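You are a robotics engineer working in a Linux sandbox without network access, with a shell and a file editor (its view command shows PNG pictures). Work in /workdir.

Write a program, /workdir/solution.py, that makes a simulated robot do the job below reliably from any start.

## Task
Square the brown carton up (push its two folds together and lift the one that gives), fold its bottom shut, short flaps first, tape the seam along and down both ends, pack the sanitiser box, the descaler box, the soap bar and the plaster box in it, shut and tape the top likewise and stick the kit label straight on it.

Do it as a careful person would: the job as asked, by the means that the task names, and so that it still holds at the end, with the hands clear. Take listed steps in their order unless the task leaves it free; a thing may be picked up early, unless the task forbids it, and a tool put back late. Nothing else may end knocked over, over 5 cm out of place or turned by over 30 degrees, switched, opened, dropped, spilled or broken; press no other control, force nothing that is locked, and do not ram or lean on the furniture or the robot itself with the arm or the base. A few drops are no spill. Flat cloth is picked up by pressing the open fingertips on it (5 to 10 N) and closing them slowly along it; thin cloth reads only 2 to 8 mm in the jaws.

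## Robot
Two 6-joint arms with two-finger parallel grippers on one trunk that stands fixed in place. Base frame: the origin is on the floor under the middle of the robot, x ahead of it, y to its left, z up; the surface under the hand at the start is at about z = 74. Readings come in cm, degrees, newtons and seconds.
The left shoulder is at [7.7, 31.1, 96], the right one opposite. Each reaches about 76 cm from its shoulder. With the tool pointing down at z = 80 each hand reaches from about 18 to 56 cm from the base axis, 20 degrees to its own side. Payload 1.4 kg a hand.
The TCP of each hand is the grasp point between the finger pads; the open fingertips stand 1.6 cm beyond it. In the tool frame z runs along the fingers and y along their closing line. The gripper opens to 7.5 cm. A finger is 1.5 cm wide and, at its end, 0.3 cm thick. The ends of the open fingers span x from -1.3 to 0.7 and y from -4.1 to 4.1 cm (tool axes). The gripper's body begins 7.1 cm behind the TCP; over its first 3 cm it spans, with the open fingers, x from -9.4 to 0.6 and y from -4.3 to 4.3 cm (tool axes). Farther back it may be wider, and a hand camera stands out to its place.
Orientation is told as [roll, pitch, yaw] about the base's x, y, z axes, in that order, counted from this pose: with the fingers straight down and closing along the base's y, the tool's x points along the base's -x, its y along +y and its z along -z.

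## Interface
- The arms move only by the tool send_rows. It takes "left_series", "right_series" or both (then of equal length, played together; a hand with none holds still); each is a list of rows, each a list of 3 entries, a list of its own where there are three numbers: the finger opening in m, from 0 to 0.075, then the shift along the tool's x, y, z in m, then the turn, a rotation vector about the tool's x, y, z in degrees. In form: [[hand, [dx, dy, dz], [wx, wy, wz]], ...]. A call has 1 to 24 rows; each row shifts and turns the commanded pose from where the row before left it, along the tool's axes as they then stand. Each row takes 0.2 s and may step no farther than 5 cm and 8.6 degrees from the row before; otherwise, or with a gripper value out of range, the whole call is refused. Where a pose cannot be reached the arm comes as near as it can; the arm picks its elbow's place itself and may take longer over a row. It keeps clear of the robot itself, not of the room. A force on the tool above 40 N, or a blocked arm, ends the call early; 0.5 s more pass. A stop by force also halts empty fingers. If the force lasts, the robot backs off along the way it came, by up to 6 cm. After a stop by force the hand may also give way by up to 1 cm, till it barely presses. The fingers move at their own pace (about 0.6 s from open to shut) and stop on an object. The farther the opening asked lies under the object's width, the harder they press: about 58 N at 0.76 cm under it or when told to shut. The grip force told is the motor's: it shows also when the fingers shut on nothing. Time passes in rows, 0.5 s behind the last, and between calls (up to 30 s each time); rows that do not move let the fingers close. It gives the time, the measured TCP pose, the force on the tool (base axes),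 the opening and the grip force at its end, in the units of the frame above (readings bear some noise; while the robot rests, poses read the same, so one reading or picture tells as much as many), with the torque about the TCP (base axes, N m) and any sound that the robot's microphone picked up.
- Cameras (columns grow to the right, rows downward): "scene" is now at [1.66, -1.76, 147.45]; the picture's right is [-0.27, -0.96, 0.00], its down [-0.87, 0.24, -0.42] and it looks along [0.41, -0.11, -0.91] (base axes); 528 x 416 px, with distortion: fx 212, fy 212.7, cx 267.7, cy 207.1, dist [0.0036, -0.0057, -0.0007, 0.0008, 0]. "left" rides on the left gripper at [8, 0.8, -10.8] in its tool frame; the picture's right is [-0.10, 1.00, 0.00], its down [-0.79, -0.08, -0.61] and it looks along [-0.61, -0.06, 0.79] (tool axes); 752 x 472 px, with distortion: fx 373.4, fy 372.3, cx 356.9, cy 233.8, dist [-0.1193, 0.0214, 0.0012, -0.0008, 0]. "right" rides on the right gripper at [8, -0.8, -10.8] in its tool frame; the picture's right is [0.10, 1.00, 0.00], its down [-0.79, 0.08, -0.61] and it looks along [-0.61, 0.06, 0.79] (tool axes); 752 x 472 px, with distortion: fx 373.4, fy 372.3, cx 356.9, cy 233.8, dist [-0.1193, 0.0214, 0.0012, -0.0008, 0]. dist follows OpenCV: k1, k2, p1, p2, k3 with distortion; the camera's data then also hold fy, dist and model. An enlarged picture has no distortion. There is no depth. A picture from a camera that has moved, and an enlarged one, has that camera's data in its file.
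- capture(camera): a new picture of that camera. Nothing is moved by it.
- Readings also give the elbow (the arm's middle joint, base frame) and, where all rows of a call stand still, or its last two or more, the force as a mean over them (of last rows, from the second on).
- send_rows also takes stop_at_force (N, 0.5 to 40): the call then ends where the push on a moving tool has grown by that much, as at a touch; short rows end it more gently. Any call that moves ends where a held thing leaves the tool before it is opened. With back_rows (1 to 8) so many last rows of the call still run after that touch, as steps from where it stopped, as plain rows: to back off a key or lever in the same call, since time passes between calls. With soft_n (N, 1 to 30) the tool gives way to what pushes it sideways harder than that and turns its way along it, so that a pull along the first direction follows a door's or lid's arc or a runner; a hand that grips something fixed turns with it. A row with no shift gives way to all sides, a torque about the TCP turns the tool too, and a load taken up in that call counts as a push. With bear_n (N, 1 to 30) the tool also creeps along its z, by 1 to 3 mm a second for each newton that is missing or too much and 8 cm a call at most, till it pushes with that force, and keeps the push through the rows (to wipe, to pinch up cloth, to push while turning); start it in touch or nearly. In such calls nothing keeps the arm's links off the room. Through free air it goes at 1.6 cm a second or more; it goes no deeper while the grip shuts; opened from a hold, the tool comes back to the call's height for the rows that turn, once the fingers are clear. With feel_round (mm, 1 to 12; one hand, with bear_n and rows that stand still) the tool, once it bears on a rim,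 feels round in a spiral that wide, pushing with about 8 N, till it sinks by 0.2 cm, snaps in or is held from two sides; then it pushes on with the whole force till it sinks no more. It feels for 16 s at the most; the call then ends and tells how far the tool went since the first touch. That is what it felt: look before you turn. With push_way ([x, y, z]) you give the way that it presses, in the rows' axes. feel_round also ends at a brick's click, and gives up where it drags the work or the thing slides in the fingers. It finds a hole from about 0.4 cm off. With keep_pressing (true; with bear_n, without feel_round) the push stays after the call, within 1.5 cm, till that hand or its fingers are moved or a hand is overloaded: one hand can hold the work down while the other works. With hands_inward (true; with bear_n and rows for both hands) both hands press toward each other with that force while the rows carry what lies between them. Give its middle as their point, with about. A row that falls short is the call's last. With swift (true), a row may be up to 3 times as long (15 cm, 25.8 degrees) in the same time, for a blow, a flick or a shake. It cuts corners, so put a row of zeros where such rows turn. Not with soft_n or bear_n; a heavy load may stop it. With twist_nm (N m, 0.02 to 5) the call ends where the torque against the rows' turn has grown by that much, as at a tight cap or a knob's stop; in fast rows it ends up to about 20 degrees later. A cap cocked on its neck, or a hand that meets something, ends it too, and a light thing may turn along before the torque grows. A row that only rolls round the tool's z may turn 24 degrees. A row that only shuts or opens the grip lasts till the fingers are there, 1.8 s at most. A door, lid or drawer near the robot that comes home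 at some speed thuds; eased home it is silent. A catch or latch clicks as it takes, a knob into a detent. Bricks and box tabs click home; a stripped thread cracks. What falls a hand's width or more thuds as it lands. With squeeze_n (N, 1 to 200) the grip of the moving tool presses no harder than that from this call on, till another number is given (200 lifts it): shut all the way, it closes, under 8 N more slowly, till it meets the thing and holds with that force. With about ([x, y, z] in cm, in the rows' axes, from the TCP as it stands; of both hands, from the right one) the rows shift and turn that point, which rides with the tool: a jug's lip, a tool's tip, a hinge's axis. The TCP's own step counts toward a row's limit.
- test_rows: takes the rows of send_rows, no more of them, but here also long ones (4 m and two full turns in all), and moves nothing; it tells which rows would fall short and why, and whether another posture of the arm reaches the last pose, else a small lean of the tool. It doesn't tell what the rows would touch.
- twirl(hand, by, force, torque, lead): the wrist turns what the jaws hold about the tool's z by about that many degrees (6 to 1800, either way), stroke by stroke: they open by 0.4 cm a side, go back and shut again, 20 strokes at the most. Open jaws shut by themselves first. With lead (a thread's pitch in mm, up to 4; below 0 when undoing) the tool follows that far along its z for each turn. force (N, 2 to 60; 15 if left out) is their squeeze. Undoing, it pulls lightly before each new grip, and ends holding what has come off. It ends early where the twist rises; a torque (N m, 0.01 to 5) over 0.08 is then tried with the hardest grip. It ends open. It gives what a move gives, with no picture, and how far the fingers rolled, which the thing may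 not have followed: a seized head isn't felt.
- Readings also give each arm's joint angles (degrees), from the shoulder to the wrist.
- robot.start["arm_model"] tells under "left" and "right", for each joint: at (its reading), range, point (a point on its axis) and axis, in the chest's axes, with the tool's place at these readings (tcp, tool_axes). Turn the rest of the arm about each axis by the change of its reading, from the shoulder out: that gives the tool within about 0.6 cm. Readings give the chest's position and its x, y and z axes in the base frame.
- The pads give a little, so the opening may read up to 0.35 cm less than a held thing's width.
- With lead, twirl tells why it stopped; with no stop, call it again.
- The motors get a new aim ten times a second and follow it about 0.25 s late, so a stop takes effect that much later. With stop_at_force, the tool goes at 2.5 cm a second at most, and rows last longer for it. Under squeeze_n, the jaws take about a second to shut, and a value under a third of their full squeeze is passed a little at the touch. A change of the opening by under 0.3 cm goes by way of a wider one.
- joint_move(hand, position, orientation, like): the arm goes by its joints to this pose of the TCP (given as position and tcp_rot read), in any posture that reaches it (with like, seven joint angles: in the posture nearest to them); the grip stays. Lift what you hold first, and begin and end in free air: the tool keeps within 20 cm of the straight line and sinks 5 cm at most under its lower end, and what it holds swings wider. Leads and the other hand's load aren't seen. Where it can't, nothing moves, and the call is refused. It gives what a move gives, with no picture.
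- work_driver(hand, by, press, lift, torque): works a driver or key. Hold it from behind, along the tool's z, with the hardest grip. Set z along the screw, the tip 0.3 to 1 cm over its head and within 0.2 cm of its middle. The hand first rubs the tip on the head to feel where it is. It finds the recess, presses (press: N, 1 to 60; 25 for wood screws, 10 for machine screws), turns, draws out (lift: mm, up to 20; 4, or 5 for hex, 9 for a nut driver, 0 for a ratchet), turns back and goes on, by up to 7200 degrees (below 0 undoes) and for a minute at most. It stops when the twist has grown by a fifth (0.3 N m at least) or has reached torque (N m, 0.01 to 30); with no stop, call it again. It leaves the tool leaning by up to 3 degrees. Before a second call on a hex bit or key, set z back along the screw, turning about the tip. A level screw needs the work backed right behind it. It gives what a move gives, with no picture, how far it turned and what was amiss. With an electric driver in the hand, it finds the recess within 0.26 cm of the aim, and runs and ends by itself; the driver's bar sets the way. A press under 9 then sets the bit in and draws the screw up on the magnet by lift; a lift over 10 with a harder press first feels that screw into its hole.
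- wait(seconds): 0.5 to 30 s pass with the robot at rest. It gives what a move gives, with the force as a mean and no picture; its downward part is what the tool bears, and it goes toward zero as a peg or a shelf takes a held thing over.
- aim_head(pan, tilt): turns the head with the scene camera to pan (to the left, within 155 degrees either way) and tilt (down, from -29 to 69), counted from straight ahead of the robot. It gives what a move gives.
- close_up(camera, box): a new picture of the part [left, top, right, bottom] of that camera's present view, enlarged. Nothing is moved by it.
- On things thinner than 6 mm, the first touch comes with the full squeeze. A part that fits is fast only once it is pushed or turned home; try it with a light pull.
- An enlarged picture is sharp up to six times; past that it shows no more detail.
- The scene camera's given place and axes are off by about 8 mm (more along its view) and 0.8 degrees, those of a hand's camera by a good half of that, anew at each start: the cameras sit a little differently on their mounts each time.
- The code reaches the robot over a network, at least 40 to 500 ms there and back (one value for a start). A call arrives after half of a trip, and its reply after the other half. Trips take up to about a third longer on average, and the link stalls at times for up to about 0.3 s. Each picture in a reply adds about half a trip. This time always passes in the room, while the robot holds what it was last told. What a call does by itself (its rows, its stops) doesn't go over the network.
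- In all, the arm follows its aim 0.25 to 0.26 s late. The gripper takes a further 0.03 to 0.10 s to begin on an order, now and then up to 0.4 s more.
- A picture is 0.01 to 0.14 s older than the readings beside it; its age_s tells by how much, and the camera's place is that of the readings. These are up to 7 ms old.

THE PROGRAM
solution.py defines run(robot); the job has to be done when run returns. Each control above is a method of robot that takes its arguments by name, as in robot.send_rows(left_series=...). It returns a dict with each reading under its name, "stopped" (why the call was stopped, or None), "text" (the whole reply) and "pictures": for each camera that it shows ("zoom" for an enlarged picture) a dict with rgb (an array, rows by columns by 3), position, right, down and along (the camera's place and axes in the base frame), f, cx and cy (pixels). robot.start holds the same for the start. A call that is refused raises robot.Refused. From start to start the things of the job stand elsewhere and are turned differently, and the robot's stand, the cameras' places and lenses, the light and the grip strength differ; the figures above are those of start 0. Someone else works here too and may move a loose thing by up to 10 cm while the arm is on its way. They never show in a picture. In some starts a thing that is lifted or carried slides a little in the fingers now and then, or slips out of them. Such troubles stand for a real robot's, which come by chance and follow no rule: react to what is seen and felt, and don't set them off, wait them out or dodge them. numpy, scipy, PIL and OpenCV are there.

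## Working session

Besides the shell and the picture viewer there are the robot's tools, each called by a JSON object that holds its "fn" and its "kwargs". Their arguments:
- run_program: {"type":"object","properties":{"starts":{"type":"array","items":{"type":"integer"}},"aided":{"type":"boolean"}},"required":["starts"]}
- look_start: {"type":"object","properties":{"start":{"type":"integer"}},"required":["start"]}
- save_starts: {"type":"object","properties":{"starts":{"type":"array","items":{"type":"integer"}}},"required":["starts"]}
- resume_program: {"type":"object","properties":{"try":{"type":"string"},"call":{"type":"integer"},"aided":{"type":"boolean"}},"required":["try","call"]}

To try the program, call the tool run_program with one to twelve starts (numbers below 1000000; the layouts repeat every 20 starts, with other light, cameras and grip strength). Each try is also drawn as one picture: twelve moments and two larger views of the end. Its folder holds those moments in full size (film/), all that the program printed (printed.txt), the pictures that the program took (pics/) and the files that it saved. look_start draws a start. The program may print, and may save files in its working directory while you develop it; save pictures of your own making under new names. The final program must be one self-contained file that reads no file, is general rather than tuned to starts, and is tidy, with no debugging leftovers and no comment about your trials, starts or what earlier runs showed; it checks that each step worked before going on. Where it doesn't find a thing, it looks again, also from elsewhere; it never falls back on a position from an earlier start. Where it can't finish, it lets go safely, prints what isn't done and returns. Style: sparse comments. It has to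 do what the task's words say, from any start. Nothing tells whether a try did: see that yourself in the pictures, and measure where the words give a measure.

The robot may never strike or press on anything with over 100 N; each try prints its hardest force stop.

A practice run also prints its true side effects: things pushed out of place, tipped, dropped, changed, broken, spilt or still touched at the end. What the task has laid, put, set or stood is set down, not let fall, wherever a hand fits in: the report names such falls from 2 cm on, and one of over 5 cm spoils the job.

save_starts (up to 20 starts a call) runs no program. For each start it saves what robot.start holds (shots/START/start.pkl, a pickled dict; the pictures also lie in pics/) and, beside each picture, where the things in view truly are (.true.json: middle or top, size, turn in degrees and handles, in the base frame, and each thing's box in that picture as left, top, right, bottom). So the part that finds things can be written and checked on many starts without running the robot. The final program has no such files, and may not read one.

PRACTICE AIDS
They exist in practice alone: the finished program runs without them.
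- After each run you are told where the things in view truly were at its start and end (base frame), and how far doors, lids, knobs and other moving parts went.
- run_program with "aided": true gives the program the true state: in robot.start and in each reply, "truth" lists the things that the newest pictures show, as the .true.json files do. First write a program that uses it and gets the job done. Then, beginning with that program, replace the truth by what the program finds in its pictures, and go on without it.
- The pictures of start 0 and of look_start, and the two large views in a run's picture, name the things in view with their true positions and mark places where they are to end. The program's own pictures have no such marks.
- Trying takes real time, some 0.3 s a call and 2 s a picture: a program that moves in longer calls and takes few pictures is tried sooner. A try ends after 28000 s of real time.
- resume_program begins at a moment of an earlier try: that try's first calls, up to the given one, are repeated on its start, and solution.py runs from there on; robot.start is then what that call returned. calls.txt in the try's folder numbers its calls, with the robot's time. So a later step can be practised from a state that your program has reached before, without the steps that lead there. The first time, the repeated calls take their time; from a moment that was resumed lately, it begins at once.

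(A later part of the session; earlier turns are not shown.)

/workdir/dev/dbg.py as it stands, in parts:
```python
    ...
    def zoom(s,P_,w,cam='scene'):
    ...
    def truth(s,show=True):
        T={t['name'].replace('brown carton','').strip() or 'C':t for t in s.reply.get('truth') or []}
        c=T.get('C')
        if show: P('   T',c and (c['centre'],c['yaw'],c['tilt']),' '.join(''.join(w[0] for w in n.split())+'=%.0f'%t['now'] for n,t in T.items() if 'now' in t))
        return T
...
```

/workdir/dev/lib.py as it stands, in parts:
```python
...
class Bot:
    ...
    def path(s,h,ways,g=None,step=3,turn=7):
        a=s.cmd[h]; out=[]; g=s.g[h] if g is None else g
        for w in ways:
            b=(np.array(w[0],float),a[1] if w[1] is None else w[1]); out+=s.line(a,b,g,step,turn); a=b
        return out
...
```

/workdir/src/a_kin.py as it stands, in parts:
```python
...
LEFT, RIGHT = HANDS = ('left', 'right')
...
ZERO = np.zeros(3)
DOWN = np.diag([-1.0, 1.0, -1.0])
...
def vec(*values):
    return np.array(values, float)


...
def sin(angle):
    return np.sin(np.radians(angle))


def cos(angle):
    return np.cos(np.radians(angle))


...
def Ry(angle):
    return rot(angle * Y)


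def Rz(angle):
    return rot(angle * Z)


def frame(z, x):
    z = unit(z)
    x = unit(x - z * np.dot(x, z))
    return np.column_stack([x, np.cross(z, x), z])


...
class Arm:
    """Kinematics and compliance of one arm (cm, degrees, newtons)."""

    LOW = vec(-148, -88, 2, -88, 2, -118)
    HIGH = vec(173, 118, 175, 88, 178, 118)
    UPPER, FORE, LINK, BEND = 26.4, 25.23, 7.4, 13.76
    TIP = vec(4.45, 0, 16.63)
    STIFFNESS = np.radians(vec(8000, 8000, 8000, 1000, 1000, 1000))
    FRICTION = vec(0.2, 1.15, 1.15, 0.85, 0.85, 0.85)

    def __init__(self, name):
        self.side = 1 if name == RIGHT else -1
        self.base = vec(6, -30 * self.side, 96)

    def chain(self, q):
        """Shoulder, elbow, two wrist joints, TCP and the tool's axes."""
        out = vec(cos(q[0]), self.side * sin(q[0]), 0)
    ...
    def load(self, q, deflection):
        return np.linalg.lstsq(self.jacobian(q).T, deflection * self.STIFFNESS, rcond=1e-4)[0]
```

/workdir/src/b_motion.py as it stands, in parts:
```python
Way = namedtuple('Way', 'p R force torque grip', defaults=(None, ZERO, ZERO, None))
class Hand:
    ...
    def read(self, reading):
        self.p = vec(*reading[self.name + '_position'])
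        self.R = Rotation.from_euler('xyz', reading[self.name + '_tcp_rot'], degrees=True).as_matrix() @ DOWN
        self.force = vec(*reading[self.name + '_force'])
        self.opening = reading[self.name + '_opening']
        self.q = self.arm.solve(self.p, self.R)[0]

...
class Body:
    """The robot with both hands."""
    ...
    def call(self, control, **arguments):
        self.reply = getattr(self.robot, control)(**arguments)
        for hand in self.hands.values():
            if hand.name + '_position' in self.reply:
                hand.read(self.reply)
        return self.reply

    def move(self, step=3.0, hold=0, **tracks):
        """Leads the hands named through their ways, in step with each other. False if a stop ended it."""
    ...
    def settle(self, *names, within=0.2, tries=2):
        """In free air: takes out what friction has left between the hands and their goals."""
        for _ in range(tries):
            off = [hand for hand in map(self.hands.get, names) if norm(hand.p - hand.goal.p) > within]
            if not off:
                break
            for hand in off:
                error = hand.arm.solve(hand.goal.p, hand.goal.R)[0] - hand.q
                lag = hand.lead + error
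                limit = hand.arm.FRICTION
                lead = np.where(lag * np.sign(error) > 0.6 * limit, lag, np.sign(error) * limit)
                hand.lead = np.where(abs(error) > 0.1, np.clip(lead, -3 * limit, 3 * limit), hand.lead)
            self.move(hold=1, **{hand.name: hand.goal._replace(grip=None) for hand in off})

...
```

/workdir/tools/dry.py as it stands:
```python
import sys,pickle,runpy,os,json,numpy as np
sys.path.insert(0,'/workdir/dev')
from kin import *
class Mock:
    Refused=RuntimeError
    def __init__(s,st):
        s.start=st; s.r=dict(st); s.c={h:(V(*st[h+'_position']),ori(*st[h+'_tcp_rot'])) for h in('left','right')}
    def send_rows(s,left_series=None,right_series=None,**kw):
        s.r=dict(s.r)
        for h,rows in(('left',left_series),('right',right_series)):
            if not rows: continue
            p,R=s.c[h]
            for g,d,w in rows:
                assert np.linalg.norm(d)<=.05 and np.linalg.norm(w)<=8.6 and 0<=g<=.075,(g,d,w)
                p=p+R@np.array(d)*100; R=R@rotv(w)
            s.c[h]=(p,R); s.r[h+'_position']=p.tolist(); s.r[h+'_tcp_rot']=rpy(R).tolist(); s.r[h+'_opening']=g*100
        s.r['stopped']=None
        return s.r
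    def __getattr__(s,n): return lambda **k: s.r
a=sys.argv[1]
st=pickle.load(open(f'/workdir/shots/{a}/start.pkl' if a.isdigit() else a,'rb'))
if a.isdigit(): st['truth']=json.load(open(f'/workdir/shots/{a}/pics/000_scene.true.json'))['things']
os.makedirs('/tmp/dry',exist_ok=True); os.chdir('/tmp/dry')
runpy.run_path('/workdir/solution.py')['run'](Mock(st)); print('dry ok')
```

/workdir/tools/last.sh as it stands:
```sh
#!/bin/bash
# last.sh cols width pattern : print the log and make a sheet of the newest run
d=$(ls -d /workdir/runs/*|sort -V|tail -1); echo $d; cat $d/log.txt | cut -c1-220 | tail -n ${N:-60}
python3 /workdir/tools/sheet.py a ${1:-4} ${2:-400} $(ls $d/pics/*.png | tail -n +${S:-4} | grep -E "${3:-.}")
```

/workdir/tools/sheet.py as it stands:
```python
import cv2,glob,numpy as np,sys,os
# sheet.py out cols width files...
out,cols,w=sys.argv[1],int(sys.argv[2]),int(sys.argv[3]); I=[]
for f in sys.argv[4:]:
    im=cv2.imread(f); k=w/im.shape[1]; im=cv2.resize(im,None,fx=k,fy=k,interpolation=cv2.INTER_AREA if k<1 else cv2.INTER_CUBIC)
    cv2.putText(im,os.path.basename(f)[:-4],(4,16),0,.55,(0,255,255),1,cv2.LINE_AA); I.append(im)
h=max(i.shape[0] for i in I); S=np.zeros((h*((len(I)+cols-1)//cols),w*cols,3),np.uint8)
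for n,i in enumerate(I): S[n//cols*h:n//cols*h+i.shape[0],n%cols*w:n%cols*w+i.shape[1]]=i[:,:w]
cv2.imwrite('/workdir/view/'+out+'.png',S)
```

View /workdir/view/a.png

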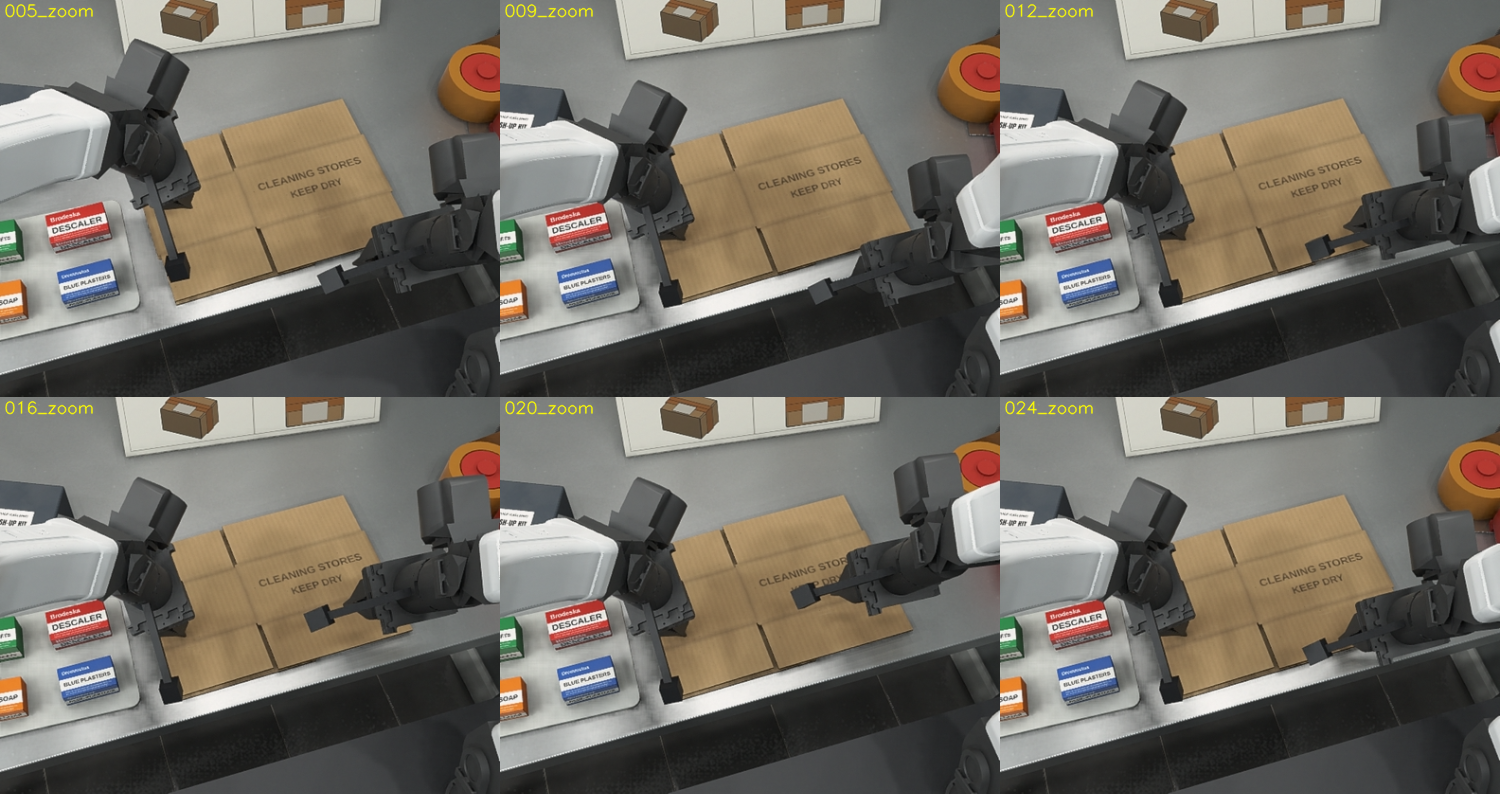

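```bash
cd /workdir; cat > tools/rec.py <<'EOF'
import json,glob,sys,numpy as np
np.set_printoptions(precision=1,suppress=True,linewidth=190,sign=' ')
d=sorted(glob.glob('/workdir/runs/*'))[-1] if len(sys.argv)<2 else sys.argv[1]
for l in open(d+'/rec.jsonl'):
    r=json.loads(l); q,g,c=(np.array(r[k]) for k in('q','goal','cmd'))
    print(r['h'][0],g.round(),'q-goal',q-g,'cmd-q',c-q,'F',r['F'] if any(r['F']) else '')
EOF
python3 tools/rec.py
```

```text
l [ 43.  47.  80.  29.  86.  47.] q-goal [-0.1  0.1  0.1  0.2  0.1 -0.1] cmd-q [ 0.3  1.1 -1.3  0.1  0.8  0.9] F 
r [ -9. -13. 167.   3.  86.  82.] q-goal [ 0.1  0.7  0.6  2.5  0.3 -0.4] cmd-q [-0.3  0.5  0.5 -3.4 -1.2  1.2] F 
l [ 43.  47.  80.  29.  86.  47.] q-goal [-0.1  0.1 -0.5 -0.1  0.3  0.2] cmd-q [ 0.3  1.1 -0.8 -0.8  0.6  0.6] F 
r [ -9. -13. 167.   3.  86.  82.] q-goal [-0.2 -0.7 -0.6 -1.9 -0.7  0.6] cmd-q [ 0.  -0.5 -0.6 -0.7 -0.4  0.7] F 
l [ 43.  47.  80.  29.  86.  47.] q-goal [-0.   0.   0.2 -0.2 -0.  -0.1] cmd-q [ 0.2  1.1  1.  -0.7 -0.8 -0.7] F 
r [ -9. -13. 167.   3.  86.  82.] q-goal [ 0.1  1.1  0.9 -0.2  0.2 -0.3] cmd-q [ 0.1  0.1  0.2  1.   0.7 -0.5] F 
l [ 43.  52.  83.  21.  86.  47.] q-goal [-0.1 -0.8  0.9  4.8 -0.2 -1. ] cmd-q [ 0.3  4.8  1.9 -2.4  1.1 -0.6] F [0.0, 0.0, -8.0]
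r [ -9.  10. 171. -24.  86.  82.] q-goal [ 0.1  1.   1.2  1.6  0.9 -0.9] cmd-q [ 0.1  0.4  0.1 -1.4  0.6 -0.1] F [0.0, 0.0, -2.0]
r [ -8.  12. 167. -23.  87.  82.] q-goal [-0.5  0.3  0.7  4.9  0.8 -0.9] cmd-q [ 0.7  0.6 -2.7 -7.2  0.3  2.3] F [3.0, 0.0, -1.0]
r [ -8.   6. 166. -16.  87.  82.] q-goal [-0.2  0.3  0.6  2.9  1.6  0.2] cmd-q [ 0.3 -1.9 -2.7 -5.7 -0.8  1.4] F [2.954423259036624, 0.0, 0.0]
r [ -8.   2. 165. -10.  87.  83.] q-goal [-0.2 -0.6 -0.9 -4.5  1.4  0.9] cmd-q [ 0.4 -0.9 -1.1  1.8 -0.6  0.6] F [2.8190778623577253, 0.0, 0.0]
r [ -8.  -3. 162.  -3.  87.  83.] q-goal [-0.1 -0.9 -0.8 -3.7  1.3  1.3] cmd-q [ 0.2 -0.5 -1.1  1.5 -0.4  0.2] F [2.4574561328669753, 0.0, 0.0]
r [ -7.  -4. 157.   3.  87.  83.] q-goal [-0.4 -0.8 -0.4 -3.2  1.   0.9] cmd-q [ 0.5 -0.6 -1.4  1.6 -0.1  0.4] F [1.9283628290596182, 0.0, 0.0]
r [ -6.  -2. 151.   7.  87.  84.] q-goal [-0.3  0.1 -0.3 -1.6  0.6  0.7] cmd-q [ 0.5  1.  -1.1  1.2  0.2  0.4] F [1.0260604299770064, 0.0, 0.0]
r [ -6.   7. 149.   1.  88.  85.] q-goal [-0.3  0.2 -0.3  0.1  0.5  0.3] cmd-q [ 0.5  0.9 -0.8 -0.9  0.4  0.5] F 
r [ -8.   3. 161.  -8.  87.  83.] q-goal [ 0.3 -0.5  0.6  0.8  0.1 -0. ] cmd-q [-0.5 -0.7  0.6 -1.6 -1.  -0.8] F 
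```

```bash
cd /workdir; cat > tools/plan.py <<'EOF'
import json,glob,pickle,numpy as np,cv2,sys
sys.path.insert(0,'tools')
def top(c,img,S=3.0):
    xs,ys=np.meshgrid(np.arange(90,10,-1/S),np.arange(50,-80,-1/S),indexing='ij')
    d=np.stack([xs,ys,xs*0+74],-1)-c['position']; z=d@c['along']
    u=c['cx']+c['f']*(d@c['right'])/z; v=c['cy']+c['f']*(d@c['down'])/z
    return cv2.remap(img,u.astype('f4'),v.astype('f4'),cv2.INTER_CUBIC)
I=[];S=3.0
for s in range(20):
    st=pickle.load(open(f'shots/{s}/start.pkl','rb')); c=st['pictures']['scene']
    c={k:np.array(v) for k,v in c.items()}
    im=top(c,c['rgb'][...,::-1].copy(),S)
    T={}
    for f in glob.glob(f'shots/{s}/pics/*.true.json'):
        for t in json.load(open(f))['things']: T[t['name']]=t
    px=lambda p:(int((50-p[1])*S),int((90-p[0])*S))
    def rect(c,yaw,a0,a1,b0,b1,col):
        e=np.array([np.cos(np.radians(yaw)),np.sin(np.radians(yaw))]); n=np.array([-e[1],e[0]])
        cv2.polylines(im,[np.array([px(c[:2]+e*a+n*b) for a,b in((a0,b0),(a1,b0),(a1,b1),(a0,b1))])],True,col,1)
    out=[s]
    for n,col in(('brown carton',(0,255,255)),('stores board',(0,255,0)),('kit label',(255,0,255)),('red tape gun',(0,0,255))):
        if n not in T: out.append(None); continue
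        t=T[n]; p=np.array(t.get('centre',t.get('top')))
        if n=='brown carton': rect(p,t['yaw'],-10,24,-12.2,12.2,col); cv2.circle(im,px(p),2,col,-1)
        else: rect(p,t['yaw'],-t['size'][0]/2,t['size'][0]/2,-t['size'][1]/2,t['size'][1]/2,col)
        out.append((p[0],p[1],t['yaw']))
    print(*[tuple(float(x) for x in o) if isinstance(o,tuple) else o for o in out])
    for y in(30,-30): cv2.circle(im,px((6,y)),int(52*S),(255,128,0),1)
    cv2.drawMarker(im,px((40,0)),(255,255,255),0,8); cv2.drawMarker(im,px((40,-20)),(255,255,255),0,8)
    cv2.putText(im,str(s),(4,18),0,.7,(0,255,255),2); I.append(im)
cv2.imwrite('view/a.png',np.vstack([np.hstack(I[i:i+4]) for i in range(0,20,4)]))
EOF
python3 tools/plan.py
```

```text
0 (42.5, -13.9, -89.0) (40.0, 11.5, -93.0) (56.8, 11.8, -113.0) None
1 (33.8, -28.3, -73.0) (26.9, -4.2, -177.0) (43.7, -1.6, -97.0) None
2 (46.9, -7.4, -81.0) (41.7, 21.3, 77.0) (57.5, 16.2, -77.0) None
3 (54.0, -16.2, -108.0) (47.5, 12.7, 96.0) (63.2, 10.0, -90.0) None
4 (51.8, -18.5, -78.0) (44.4, 10.2, -86.0) (60.7, 14.7, -104.0) None
5 (31.7, -20.2, -91.0) (31.7, 18.1, -87.0) (50.1, 8.5, -104.0) None
6 (40.2, -8.7, -70.0) (33.3, 17.8, -91.0) (54.9, 15.2, -120.0) None
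7 None None (48.2, 5.0, -90.0) None
8 (42.1, -5.4, -86.0) (35.0, 20.7, 76.0) (51.8, 15.1, -97.0) None
9 (53.8, -18.7, -66.0) (45.3, 8.8, -90.0) (61.4, 13.7, -101.0) None
10 (40.0, -10.5, -67.0) (37.7, 26.2, -89.0) (53.1, 12.1, -69.0) None
11 (37.9, -6.0, -119.0) (32.4, 35.4, 95.0) (49.7, 19.1, -107.0) None
12 (48.1, -23.1, -109.0) (45.4, 2.3, -90.0) (58.9, 4.6, -85.0) None
13 (43.5, -18.3, -96.0) (38.3, 6.9, 94.0) (57.6, 8.3, -109.0) None
14 (32.9, -14.1, -75.0) (29.3, 18.2, -103.0) (49.9, 9.4, -56.0) None
15 (36.4, -11.2, 14.0) (33.6, 24.3, -92.0) (56.6, 21.0, -119.0) None
16 (36.1, -17.6, -95.0) None (48.3, 1.5, -95.0) None
17 (34.5, -16.4, -71.0) None (56.4, -0.6, -98.0) None
18 (42.7, -13.6, -125.0) (31.2, 25.2, 118.0) (48.4, 12.0, -86.0) None
19 (31.4, -13.4, 8.0) None (47.7, 10.9, -99.0) None
```

View /workdir/view/a.png

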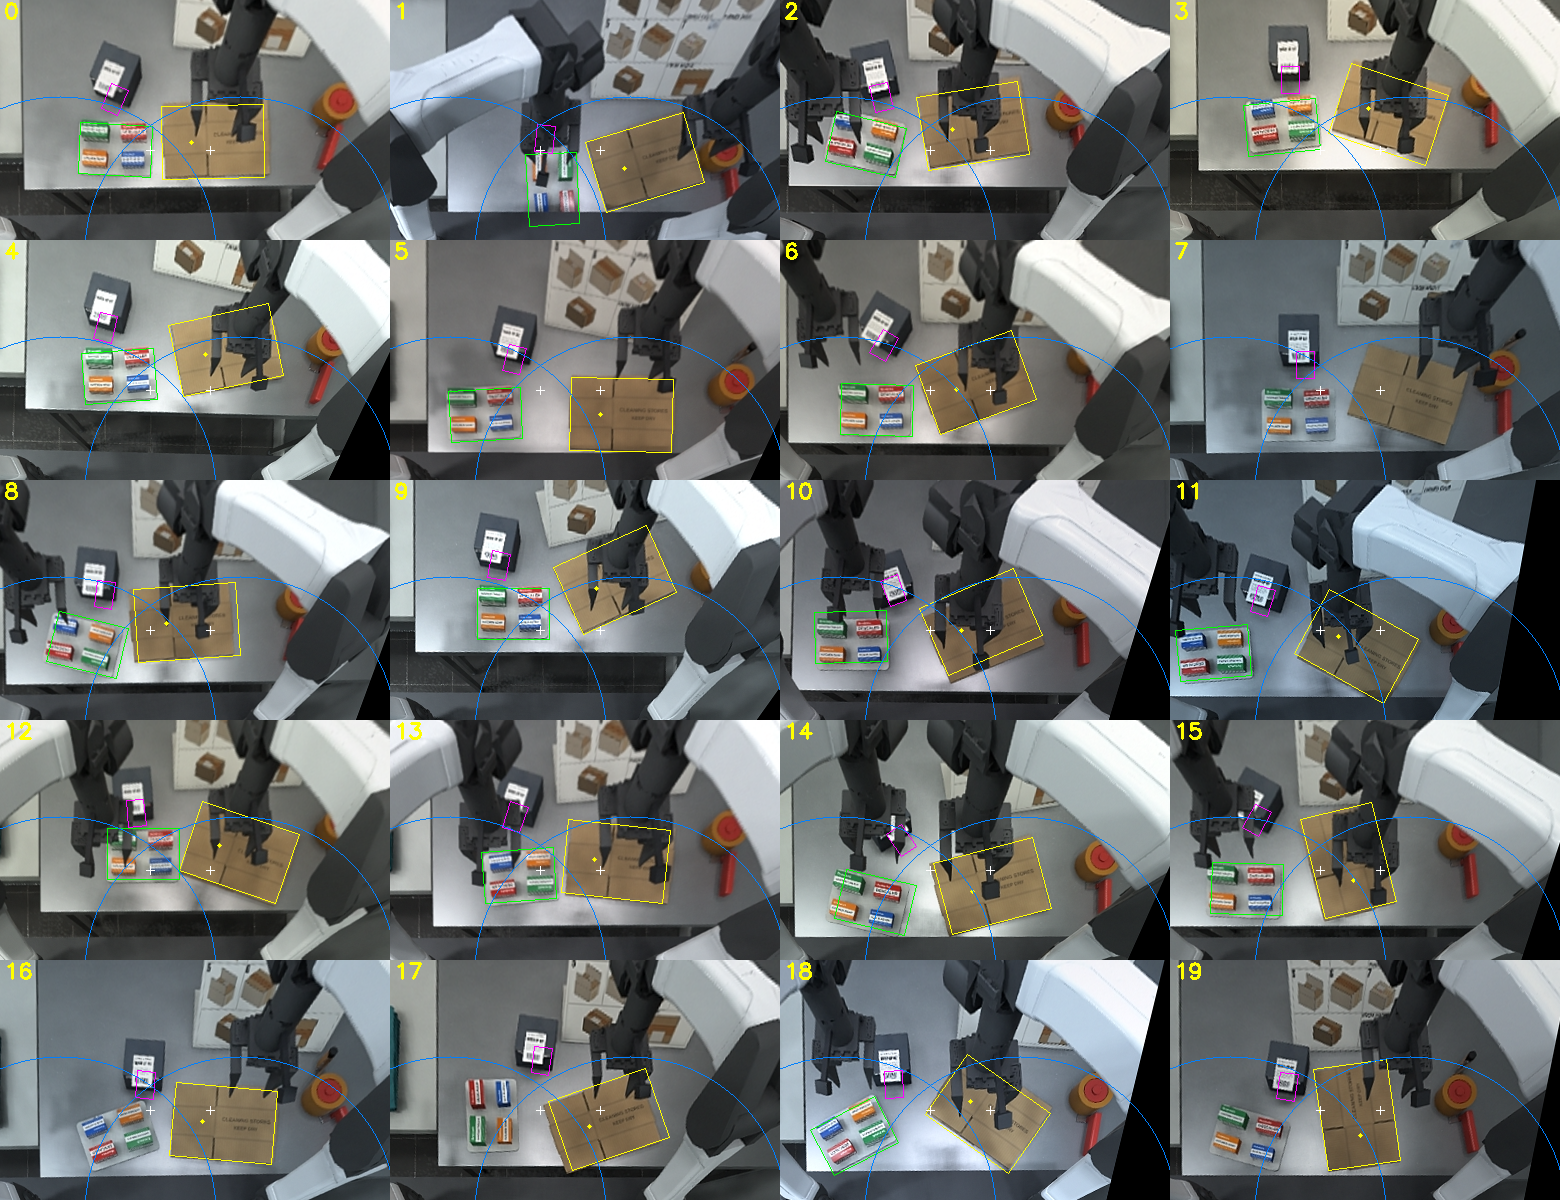

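```bash
cd /workdir; python3 - <<'EOF'
import re
s=open('src/b_motion.py').read()
a=s.index("                lag = hand.lead + error"); b=s.index("            self.move(hold=1, **{hand.name")
s=s[:a]+"""                hand.lead = np.clip(hand.lead + error, -3 * hand.arm.FRICTION, 3 * hand.arm.FRICTION)
"""+s[b:]
open('src/b_motion.py','w').write(s)
s=open('src/a_kin.py').read().replace("vec(0.2, 1.15, 1.15, 0.85, 0.85, 0.85)","vec(0.25, 0.9, 0.9, 0.9, 0.7, 0.7)")
open('src/a_kin.py','w').write(s)
EOF
cat > solution.py <<'EOF'
import sys
sys.path.insert(0,'/workdir/dev')
import dbg; dbg.load(globals())
def tip(p,R,F=ZERO,g=None): return Way(vec(*p)-1.6*R[:,2],R,vec(*F),ZERO,g)
def run(robot):
    b=Body(robot)
    c=b.truth()['C']; S=Rz(c['yaw'])@X; A=Rz(90)@S; O=vec(*c['centre'][:2],74)-10*S
    at=lambda s,a,z=0: O+s*S+a*A+z*Z
    Zm=lambda: b.zoom(at(17,0,5),85)
    RL=Rz(-30)@Ry(-25)@DOWN
    RR=frame(A*sin(24)-Z*cos(24),-S)
    b.move(left=[tip(at(-5,0,18),RL,g=0),tip(at(8,0,5),RL,g=0)],right=[tip(at(22,-8,18),Rz(-45)@Ry(-15)@DOWN,g=0),tip(at(24,-14,4),RR,g=0)],hold=2)
    b.settle(LEFT,RIGHT)
    b.move(left=tip(at(8,0,1),RL,(0,0,-4)),right=tip(at(24,-14,0),RR,(0,0,-1)),step=1)
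    b.move(right=tip(at(24,-12.4),RR,3*A-Z),step=.5); b.truth(); Zm()
    for a in (10,20,35,50,70):
        b.move(right=tip(at(24,-5-7.4*cos(a),7.4*sin(a)),RR,3*cos(a)*A),step=.5); b.truth()
        if a in(20,50): Zm()
    b.move(right=tip(at(24,-5.5,5),RR),step=.5); b.truth(); Zm()
    b.move(right=tip(at(24,-12,3),RR),step=1); b.truth()
    b.call('wait',seconds=3); b.truth(); Zm()
EOF
python3 tools/dry.py 2
```

```text
dry ok
```

{"fn": "run_program", "kwargs": {"starts": [2], "aided": true}}

```text
start 2: the program ran to its end; ended at 24 s after 18 calls; force stops 0; side effects: kit carton left is still touched; picture: runs/017_start2/film.png
truly, at the start (base frame, cm): brown carton middle [46.9, -7.4, 74.2], turned -81.0 degrees; sanitiser box middle [36.3, 16.4, 76.6], turned 75.0 degrees; brown carton inside top [42.5, -8.2, 81.3], turned -81.0 degrees; descaler box middle [38.9, 28.1, 76.3], turned 80.0 degrees; soap bar middle [44.5, 14.5, 76.1], turned 75.0 degrees; plaster box middle [47.1, 26.3, 76.2], turned 80.0 degrees; kit label middle [57.5, 16.2, 81.5], turned -77.0 degrees; brown carton left bottom flap middle [38.2, -5.8, 74.8], turned to 0.0 degrees (shut 90.0, open 0.0); brown carton front bottom flap middle [38.4, -8.9, 74.2], turned to 0.0 degrees (shut 90.0, open 0.0); brown carton left wall middle [46.4, -4.5, 74.8], turned to 2.0 degrees (shut 90.0, open 0.0); brown carton back bottom flap middle [40.7, -22.7, 75.1], turned to 0.0 degrees (shut 90.0, open 0.0); brown carton back wall middle [49.2, -21.2, 75.1], turned to 178.0 degrees (shut 90.0, open 0.0); brown carton left top flap middle [54.5, -3.1, 74.8], turned to 0.0 degrees (shut 90.0, open 0.0); stores board middle [41.7, 21.3, 74.4], turned 77.0 degrees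; brown carton front top flap middle [55.4, -6.0, 74.2], turned to 0.0 degrees (shut 90.0, open 0.0); brown carton back top flap middle [57.7, -19.8, 75.1], turned to 0.0 degrees (shut 90.0, open 0.0)
truly, at the end (base frame, cm): brown carton middle [46.9, -7.5, 74.2], turned -81.0 degrees; sanitiser box middle [36.3, 16.4, 76.6], turned 75.0 degrees; brown carton inside top [42.5, -8.2, 81.3], turned -81.0 degrees; descaler box middle [38.9, 28.1, 76.3], turned 80.0 degrees; soap bar middle [44.5, 14.5, 76.1], turned 75.0 degrees; plaster box middle [47.1, 26.3, 76.2], turned 80.0 degrees; kit label middle [57.5, 16.2, 81.5], turned -77.0 degrees; brown carton left wall middle [46.4, -4.5, 74.8], turned to 2.0 degrees (shut 90.0, open 0.0); brown carton back bottom flap middle [40.7, -22.7, 75.1], turned to 0.0 degrees (shut 90.0, open 0.0); brown carton left bottom flap middle [38.3, -5.9, 74.8], turned to 0.0 degrees (shut 90.0, open 0.0); brown carton front bottom flap middle [38.4, -8.9, 74.2], turned to 0.0 degrees (shut 90.0, open 0.0); brown carton left top flap middle [54.6, -3.2, 74.8], turned to 0.0 degrees (shut 90.0, open 0.0); brown carton front top flap middle [55.4, -6.1, 74.2], turned to 0.0 degrees (shut 90.0, open 0.0); brown carton back wall middle [49.2, -21.3, 75.1], turned to 178.0 degrees (shut 90.0, open 0.0); brown carton back top flap middle [57.7, -19.9, 75.1], turned to 0.0 degrees (shut 90.0, open 0.0); red tape gun middle [47.4, -44.4, 76.9], turned 8.0 degrees
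truly, parts that move: brown carton left bottom flap turns from 90 (shut) to 0 (open) degrees: 0 at the start, 0 to 0 on the way, 0 at the end; brown carton front bottom flap turns from 90 (shut) to 0 (open) degrees: 0 at the start, 0 to 0 on the way, 0 at the end; brown carton left wall turns from 90 (shut) to 0 (open) degrees: 2 at the start, 2 to 2 on the way, 2 at the end; brown carton back bottom flap turns from 90 (shut) to 0 (open) degrees: 0 at the start, 0 to 0 on the way, 0 at the end; brown carton back wall turns from 90 (shut) to 0 (open) degrees: 178 at the start, 178 to 178 on the way, 178 at the end; brown carton left top flap turns from 90 (shut) to 0 (open) degrees: 0 at the start, 0 to 0 on the way, 0 at the end; brown carton front top flap turns from 90 (shut) to 0 (open) degrees: 0 at the start, 0 to 0 on the way, 0 at the end; brown carton back top flap turns from 90 (shut) to 0 (open) degrees: 0 at the start, 0 to 0 on the way, 0 at the end
```

```bash
cd /workdir; tools/last.sh 3 500
```

```text
/workdir/runs/017_start2
   T ([46.9, -7.4, 74.2], -81.0, 0) lbf=0 fbf=0 lw=2 bbf=0 bw=178 ltf=0 ftf=0 btf=0
L 4.5 [46.  -5.1 80.5] err [ 0.  -0.1  0.1] [-0. -0.  0.] F [-1.  2.  0.] o 0.0  
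R 4.5 [ 34.6 -23.5  79.5] err [-0.6 -0.2 -0.4] [0. 1. 0.] F [1. 1. 0.] o 0.0  
R 5.5 [ 34.6 -23.5  79.5] err [-0.5 -0.  -0.4] [ 0.  1. -0.] F [-2.  0.  1.] o 0.0  
R 6.5 [ 34.6 -23.5  79.5] err [-0.3 -0.  -0.2] [ 0.  0. -0.] F [-1. -0.  0.] o 0.0  
L 8.1 [46.  -5.1 76.5] err [-0.9  0.7  0.2] [2. 2. 0.] F [-3.  2.  9.] o 0.0  
R 8.1 [ 34.6 -23.5  75.5] err [-1.1  0.1 -0.3] [ 0.  2. -0.] F [-5. -4. 13.] o 0.0  
R 9.4 [ 36.2 -23.3  75.5] err [-2.5 -0.3 -0.2] [ 0.  5. -0.] F [-17.  -9.  28.] o 0.0  
   T ([46.9, -7.4, 74.2], -81.0, 0) lw=2 lbf=0 bbf=0 fbf=0 ltf=0 ftf=0 bw=178 btf=0
R 10.7 [ 36.3 -23.3  76.7] err [2.2 0.2 1.3] [ 1. -4. -1.] F [ 0. -0. -0.] o 0.0  
   T ([46.9, -7.4, 74.2], -81.0, 0) lw=2 bbf=0 lbf=0 fbf=0 ltf=0 ftf=0 bw=178 btf=0
R 11.9 [ 36.6 -23.2  78. ] err [2.4 0.1 1.3] [ 1. -5. -1.] F [-1. -1. -2.] o 0.0  
   T ([46.9, -7.4, 74.2], -81.0, 0) lw=2 bbf=0 lbf=0 fbf=0 ltf=0 ftf=0 bw=178 btf=0
R 13.3 [ 37.5 -23.1  79.7] err [2.  0.1 1. ] [ 0. -5. -1.] F [ 0. -0. -1.] o 0.0  
   T ([46.9, -7.4, 74.2], -81.0, 0) lw=2 bbf=0 lbf=0 fbf=0 ltf=0 ftf=0 bw=178 btf=0
R 14.7 [ 38.8 -22.9  81.1] err [ 1.5 -0.   0.8] [ 0. -3. -1.] F [-0. -0. -2.] o 0.0  
   T ([46.9, -7.5, 74.2], -81.0, 0) lw=2 bbf=0 lbf=0 fbf=0 ltf=0 ftf=0 bw=178 btf=0
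R 16.6 [ 41.  -22.5  82.4] err [0.8 0.  0.5] [ 0. -2. -1.] F [-2. -1. -0.] o 0.0  
   T ([46.9, -7.5, 74.2], -81.0, 0) lw=2 lbf=0 bbf=0 fbf=0 ltf=0 ftf=0 bw=178 btf=0
R 18.4 [ 43.  -22.2  80.5] err [0.  0.  0.1] [-0. -0. -0.] F [-2. -0.  1.] o 0.0  
   T ([46.9, -7.5, 74.2], -81.0, 0) lw=2 bbf=0 lbf=0 fbf=0 bw=178 ltf=0 ftf=0 btf=0
R 20.6 [ 36.6 -23.2  78.5] err [-0.4 -0.  -0.3] [-0.  0.  0.] F [ 2.  1. -1.] o 0.0  
   T ([46.9, -7.5, 74.2], -81.0, 0) lw=2 bbf=0 lbf=0 fbf=0 ltf=0 ftf=0 bw=178 btf=0
   T ([46.9, -7.5, 74.2], -81.0, 0) lw=2 bbf=0 lbf=0 fbf=0 ltf=0 ftf=0 bw=178 btf=0
```

View /workdir/view/a.png

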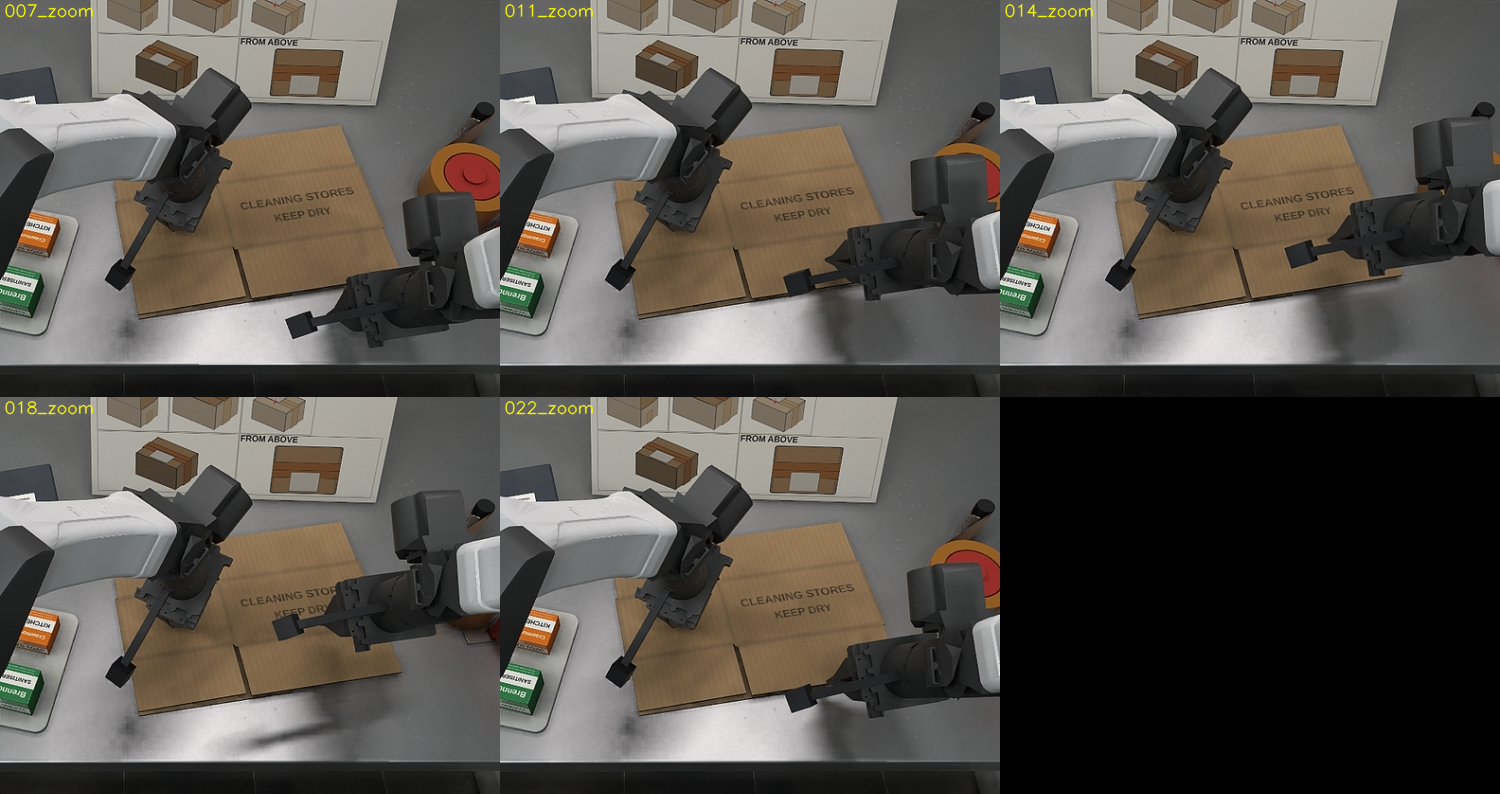

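```bash
cd /workdir; sed -i 's/RR=frame(A\*sin(24)-Z\*cos(24),-S)/RR=frame(A*sin(3)-Z*cos(3),-S)/; s/RR,(0,0,-1)),step=1)/RR),step=1)/; s/3\*A-Z/3*A/' solution.py; python3 tools/dry.py 2
```

```text
dry ok
```

{"fn": "run_program", "kwargs": {"starts": [2], "aided": true}}

```text
start 2: the program ran to its end; ended at 24 s after 18 calls; force stops 0; side effects: kit carton left is still touched; picture: runs/018_start2/film.png
truly, at the start (base frame, cm): brown carton middle [46.9, -7.4, 74.2], turned -81.0 degrees; sanitiser box middle [36.3, 16.4, 76.6], turned 75.0 degrees; brown carton inside top [42.5, -8.2, 81.3], turned -81.0 degrees; descaler box middle [38.9, 28.1, 76.3], turned 80.0 degrees; soap bar middle [44.5, 14.5, 76.1], turned 75.0 degrees; plaster box middle [47.1, 26.3, 76.2], turned 80.0 degrees; kit label middle [57.5, 16.2, 81.5], turned -77.0 degrees; brown carton left bottom flap middle [38.2, -5.8, 74.8], turned to 0.0 degrees (shut 90.0, open 0.0); brown carton front bottom flap middle [38.4, -8.9, 74.2], turned to 0.0 degrees (shut 90.0, open 0.0); brown carton left wall middle [46.4, -4.5, 74.8], turned to 2.0 degrees (shut 90.0, open 0.0); brown carton back bottom flap middle [40.7, -22.7, 75.1], turned to 0.0 degrees (shut 90.0, open 0.0); brown carton back wall middle [49.2, -21.2, 75.1], turned to 178.0 degrees (shut 90.0, open 0.0); brown carton left top flap middle [54.5, -3.1, 74.8], turned to 0.0 degrees (shut 90.0, open 0.0); stores board middle [41.7, 21.3, 74.4], turned 77.0 degrees; brown carton front top flap middle [55.4, -6.0, 74.2], turned to 0.0 degrees (shut 90.0, open 0.0); brown carton back top flap middle [57.7, -19.8, 75.1], turned to 0.0 degrees (shut 90.0, open 0.0)
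truly, at the end (base frame, cm): brown carton middle [47.5, -7.5, 74.2], turned -78.0 degrees; sanitiser box middle [36.3, 16.4, 76.6], turned 75.0 degrees; brown carton inside top [43.2, -8.4, 81.3], turned -78.0 degrees; descaler box middle [38.9, 28.1, 76.3], turned 80.0 degrees; soap bar middle [44.5, 14.5, 76.1], turned 75.0 degrees; plaster box middle [47.1, 26.3, 76.2], turned 80.0 degrees; kit label middle [57.5, 16.2, 81.5], turned -77.0 degrees; brown carton left wall middle [46.9, -4.5, 74.8], turned to 2.0 degrees (shut 90.0, open 0.0); brown carton back bottom flap middle [41.9, -22.9, 75.1], turned to -1.3 degrees (shut 90.0, open 0.0); brown carton left bottom flap middle [38.8, -6.2, 74.8], turned to 0.0 degrees (shut 90.0, open 0.0); brown carton front bottom flap middle [39.1, -9.2, 74.2], turned to 0.0 degrees (shut 90.0, open 0.0); brown carton left top flap middle [55.0, -2.8, 74.8], turned to 0.0 degrees (shut 90.0, open 0.0); brown carton front top flap middle [56.0, -5.7, 74.2], turned to 0.0 degrees (shut 90.0, open 0.0); brown carton back wall middle [50.3, -21.2, 75.1], turned to 178.0 degrees (shut 90.0, open 0.0); brown carton back top flap middle [58.8, -19.4, 75.1], turned to 0.0 degrees (shut 90.0, open 0.0); red tape gun middle [47.4, -44.4, 76.9], turned 8.0 degrees
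truly, parts that move: brown carton left bottom flap turns from 90 (shut) to 0 (open) degrees: 0 at the start, 0 to 0 on the way, 0 at the end; brown carton front bottom flap turns from 90 (shut) to 0 (open) degrees: 0 at the start, 0 to 0 on the way, 0 at the end; brown carton left wall turns from 90 (shut) to 0 (open) degrees: 2 at the start, 2 to 2 on the way, 2 at the end; brown carton back bottom flap turns from 90 (shut) to 0 (open) degrees: 0 at the start, -1.3 to 0.5 on the way, -1.3 at the end; brown carton back wall turns from 90 (shut) to 0 (open) degrees: 178 at the start, 178 to 178 on the way, 178 at the end; brown carton left top flap turns from 90 (shut) to 0 (open) degrees: 0 at the start, 0 to 0 on the way, 0 at the end; brown carton front top flap turns from 90 (shut) to 0 (open) degrees: 0 at the start, 0 to 0 on the way, 0 at the end; brown carton back top flap turns from 90 (shut) to 0 (open) degrees: 0 at the start, 0 to 0 on the way, 0 at the end
```

```bash
cd /workdir; tools/last.sh 3 400
```

```text
/workdir/runs/018_start2
   T ([46.9, -7.4, 74.2], -81.0, 0) lbf=0 fbf=0 lw=2 bbf=0 bw=178 ltf=0 ftf=0 btf=0
L 4.3 [46.  -5.1 80.5] err [-0.1  0.   0.2] [ 0. -0. -0.] F [-2.  2.  0.] o 0.0  
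R 4.3 [ 35.2 -23.4  79.6] err [-0.4 -0.2 -0.4] [-0.  0. -0.] F [1. 1. 0.] o 0.0  
L 5.2 [46.  -5.1 80.5] err [ 0.2 -0.1  0.2] [-0. -1. -0.] F [-2.  3.  1.] o 0.0  
R 5.2 [ 35.2 -23.4  79.6] err [-0.4 -0.1 -0.3] [-0.  0. -0.] F [-1.  0. -1.] o 0.0  
L 6.2 [46.  -5.1 80.5] err [ 0.2 -0.1  0.1] [-0. -0.  0.] F [-1.  1.  0.] o 0.0  
R 6.2 [ 35.2 -23.4  79.6] err [0.2 0.1 0. ] [ 0. -0. -0.] F [-0. -1.  0.] o 0.0  
L 7.8 [46.  -5.1 76.5] err [-1.1  0.9  0.1] [2. 2. 0.] F [-2.  2. 11.] o 0.0  
R 7.8 [ 35.2 -23.4  75.6] err [-0.5  0.  -0.1] [ 0.  0. -0.] F [-0.  0.  2.] o 0.0  
R 9.2 [ 36.8 -23.2  75.6] err [0.8 0.  0.4] [ 0. -1. -0.] F [-3. -3.  2.] o 0.0  
   T ([47.2, -7.4, 74.2], -80.0, 0) lw=2 bbf=0 lbf=0 fbf=0 ltf=0 ftf=0 bw=178 btf=0
R 10.5 [ 36.9 -23.2  76.9] err [2.  0.2 0.5] [ 1. -4. -1.] F [ 0.  0. -2.] o 0.0  
   T ([47.5, -7.4, 74.2], -78.0, 0) lw=2 bbf=-1 lbf=0 fbf=0 ltf=0 ftf=0 bw=178 btf=0
R 11.7 [ 37.2 -23.1  78.1] err [2.3 0.3 0.5] [ 1. -5. -1.] F [ 0. -0. -1.] o 0.0  
   T ([47.5, -7.4, 74.2], -78.0, 0) lw=2 bbf=-1 lbf=0 fbf=0 ltf=0 ftf=0 bw=178 btf=0
R 13.1 [ 38.1 -23.   79.8] err [1.9 0.2 0.5] [ 1. -4. -1.] F [-0.  0. -1.] o 0.0  
   T ([47.5, -7.4, 74.2], -78.0, 0) lw=2 bbf=-1 lbf=0 fbf=0 ltf=0 ftf=0 bw=178 btf=0
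R 14.5 [ 39.4 -22.8  81.3] err [1.5 0.3 0.6] [ 1. -4. -1.] F [-2. -1. -1.] o 0.0  
   T ([47.5, -7.4, 74.2], -78.0, 0) lw=2 bbf=-1 lbf=0 fbf=0 ltf=0 ftf=0 bw=178 btf=0
R 16.4 [ 41.6 -22.4  82.6] err [0.9 0.1 0.3] [ 1. -2. -1.] F [-2.  0.  0.] o 0.0  
   T ([47.5, -7.4, 74.2], -78.0, 0) lw=2 lbf=0 bbf=-1 fbf=0 ltf=0 ftf=0 bw=178 btf=0
R 18.2 [ 43.6 -22.1  80.6] err [0.4 0.1 0.2] [ 1. -1. -0.] F [-2. -1.  1.] o 0.0  
   T ([47.5, -7.5, 74.2], -78.0, 0) lw=2 bbf=-1 lbf=0 fbf=0 bw=178 ltf=0 ftf=0 btf=0
R 20.2 [ 37.2 -23.1  78.6] err [-0.5  0.1 -0.3] [0. 1. 0.] F [ 2.  0. -1.] o 0.0  
   T ([47.5, -7.5, 74.2], -78.0, 0) lw=2 bbf=-1 lbf=0 fbf=0 ltf=0 ftf=0 bw=178 btf=0
   T ([47.5, -7.5, 74.2], -78.0, 0) lw=2 bbf=-1 lbf=0 fbf=0 ltf=0 ftf=0 bw=178 btf=0
```

```bash
cd /workdir; cat > solution.py <<'EOF'
import sys
sys.path.insert(0,'/workdir/dev')
import dbg; dbg.load(globals())
def tip(p,R,F=ZERO,g=None): return Way(vec(*p)-1.6*R[:,2],R,vec(*F),ZERO,g)
def run(robot):
    b=Body(robot)
    c=b.truth()['C']; S=Rz(c['yaw'])@X; A=Rz(90)@S; O=vec(*c['centre'][:2],74)-10*S
    at=lambda s,a,z=0: O+s*S+a*A+z*Z
    Zm=lambda: b.zoom(at(17,0,5),85)
    RL=frame(A*sin(25)-Z*cos(25),-A)
    RR=frame(A*sin(6)-Z*cos(6),-S)
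    b.move(left=[tip(at(-5,0,18),RL,g=7.5),tip(at(10,1,5),RL)],right=[tip(at(22,-8,18),Rz(-45)@Ry(-15)@DOWN,g=0),tip(at(22,-14,4),RR,g=0)],hold=2)
    b.settle(LEFT,RIGHT)
    b.move(left=tip(at(10,1,1),RL,(0,0,-10)),right=tip(at(22,-14,0),RR,(0,0,-2)),step=1)
    b.move(right=[tip(at(22,-12.4),RR,-2*Z),tip(at(22,-12.4),RR,6*A-2*Z)],step=.5); b.truth(); Zm()
    for a in (0,5,10,20,35,50,70):
        b.move(right=tip(at(22,-5-7.4*cos(a),7.4*sin(a)),RR,6*max(0,1-a/50)*A),step=.5); b.truth()
        if a in(20,50): Zm()
    b.move(right=tip(at(22,-5.5,5),RR),step=.5); b.truth(); Zm()
    b.move(right=tip(at(22,-12,3),RR),step=1); b.truth()
    b.call('wait',seconds=3); b.truth(); Zm()
EOF
python3 tools/dry.py 2
```

```text
dry ok
```

{"fn": "run_program", "kwargs": {"starts": [2], "aided": true}}

```text
start 2: the program ran to its end; ended at 27 s after 20 calls; force stops 0; side effects: kit carton left is still touched; picture: runs/019_start2/film.png
truly, at the start (base frame, cm): brown carton middle [46.9, -7.4, 74.2], turned -81.0 degrees; sanitiser box middle [36.3, 16.4, 76.6], turned 75.0 degrees; brown carton inside top [42.5, -8.2, 81.3], turned -81.0 degrees; descaler box middle [38.9, 28.1, 76.3], turned 80.0 degrees; soap bar middle [44.5, 14.5, 76.1], turned 75.0 degrees; plaster box middle [47.1, 26.3, 76.2], turned 80.0 degrees; kit label middle [57.5, 16.2, 81.5], turned -77.0 degrees; brown carton left bottom flap middle [38.2, -5.8, 74.8], turned to 0.0 degrees (shut 90.0, open 0.0); brown carton front bottom flap middle [38.4, -8.9, 74.2], turned to 0.0 degrees (shut 90.0, open 0.0); brown carton left wall middle [46.4, -4.5, 74.8], turned to 2.0 degrees (shut 90.0, open 0.0); brown carton back bottom flap middle [40.7, -22.7, 75.1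], turned to 0.0 degrees (shut 90.0, open 0.0); brown carton back wall middle [49.2, -21.2, 75.1], turned to 178.0 degrees (shut 90.0, open 0.0); brown carton left top flap middle [54.5, -3.1, 74.8], turned to 0.0 degrees (shut 90.0, open 0.0); stores board middle [41.7, 21.3, 74.4], turned 77.0 degrees; brown carton front top flap middle [55.4, -6.0, 74.2], turned to 0.0 degrees (shut 90.0, open 0.0); brown carton back top flap middle [57.7, -19.8, 75.1], turned to 0.0 degrees (shut 90.0, open 0.0)
truly, at the end (base frame, cm): brown carton middle [47.8, -7.8, 74.2], turned -79.0 degrees; sanitiser box middle [36.3, 16.4, 76.6], turned 75.0 degrees; brown carton inside top [43.4, -8.6, 81.3], turned -79.0 degrees; descaler box middle [38.9, 28.1, 76.3], turned 80.0 degrees; soap bar middle [44.5, 14.5, 76.1], turned 75.0 degrees; plaster box middle [47.1, 26.3, 76.2], turned 80.0 degrees; kit label middle [57.5, 16.2, 81.5], turned -77.0 degrees; brown carton left wall middle [47.2, -4.8, 74.8], turned to 2.0 degrees (shut 90.0, open 0.0); brown carton left bottom flap middle [39.1, -6.4, 74.8], turned to 0.0 degrees (shut 90.0, open 0.0); brown carton front bottom flap middle [39.3, -9.5, 74.2], turned to 0.1 degrees (shut 90.0, open 0.0); brown carton back bottom flap middle [42.1, -23.2, 75.1], turned to -0.8 degrees (shut 90.0, open 0.0); brown carton left top flap middle [55.2, -3.2, 74.8], turned to 0.0 degrees (shut 90.0, open 0.0); brown carton front top flap middle [56.2, -6.0, 74.2], turned to 0.1 degrees (shut 90.0, open 0.0); brown carton back wall middle [50.5, -21.5, 75.0], turned to 178.0 degrees (shut 90.0, open 0.0); brown carton back top flap middle [59.0, -19.8, 75.0], turned to 0.0 degrees (shut 90.0, open 0.0); red tape gun middle [47.4, -44.4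, 76.9], turned 8.0 degrees
truly, parts that move: brown carton left bottom flap turns from 90 (shut) to 0 (open) degrees: 0 at the start, 0 to 0 on the way, 0 at the end; brown carton front bottom flap turns from 90 (shut) to 0 (open) degrees: 0 at the start, 0 to 0.1 on the way, 0.1 at the end; brown carton left wall turns from 90 (shut) to 0 (open) degrees: 2 at the start, 2 to 2 on the way, 2 at the end; brown carton back bottom flap turns from 90 (shut) to 0 (open) degrees: 0 at the start, -6 to 0.2 on the way, -0.8 at the end; brown carton back wall turns from 90 (shut) to 0 (open) degrees: 178 at the start, 178 to 178 on the way, 178 at the end; brown carton left top flap turns from 90 (shut) to 0 (open) degrees: 0 at the start, 0 to 0 on the way, 0 at the end; brown carton front top flap turns from 90 (shut) to 0 (open) degrees: 0 at the start, 0 to 0.1 on the way, 0.1 at the end; brown carton back top flap turns from 90 (shut) to 0 (open) degrees: 0 at the start, 0 to 0 on the way, 0 at the end
```

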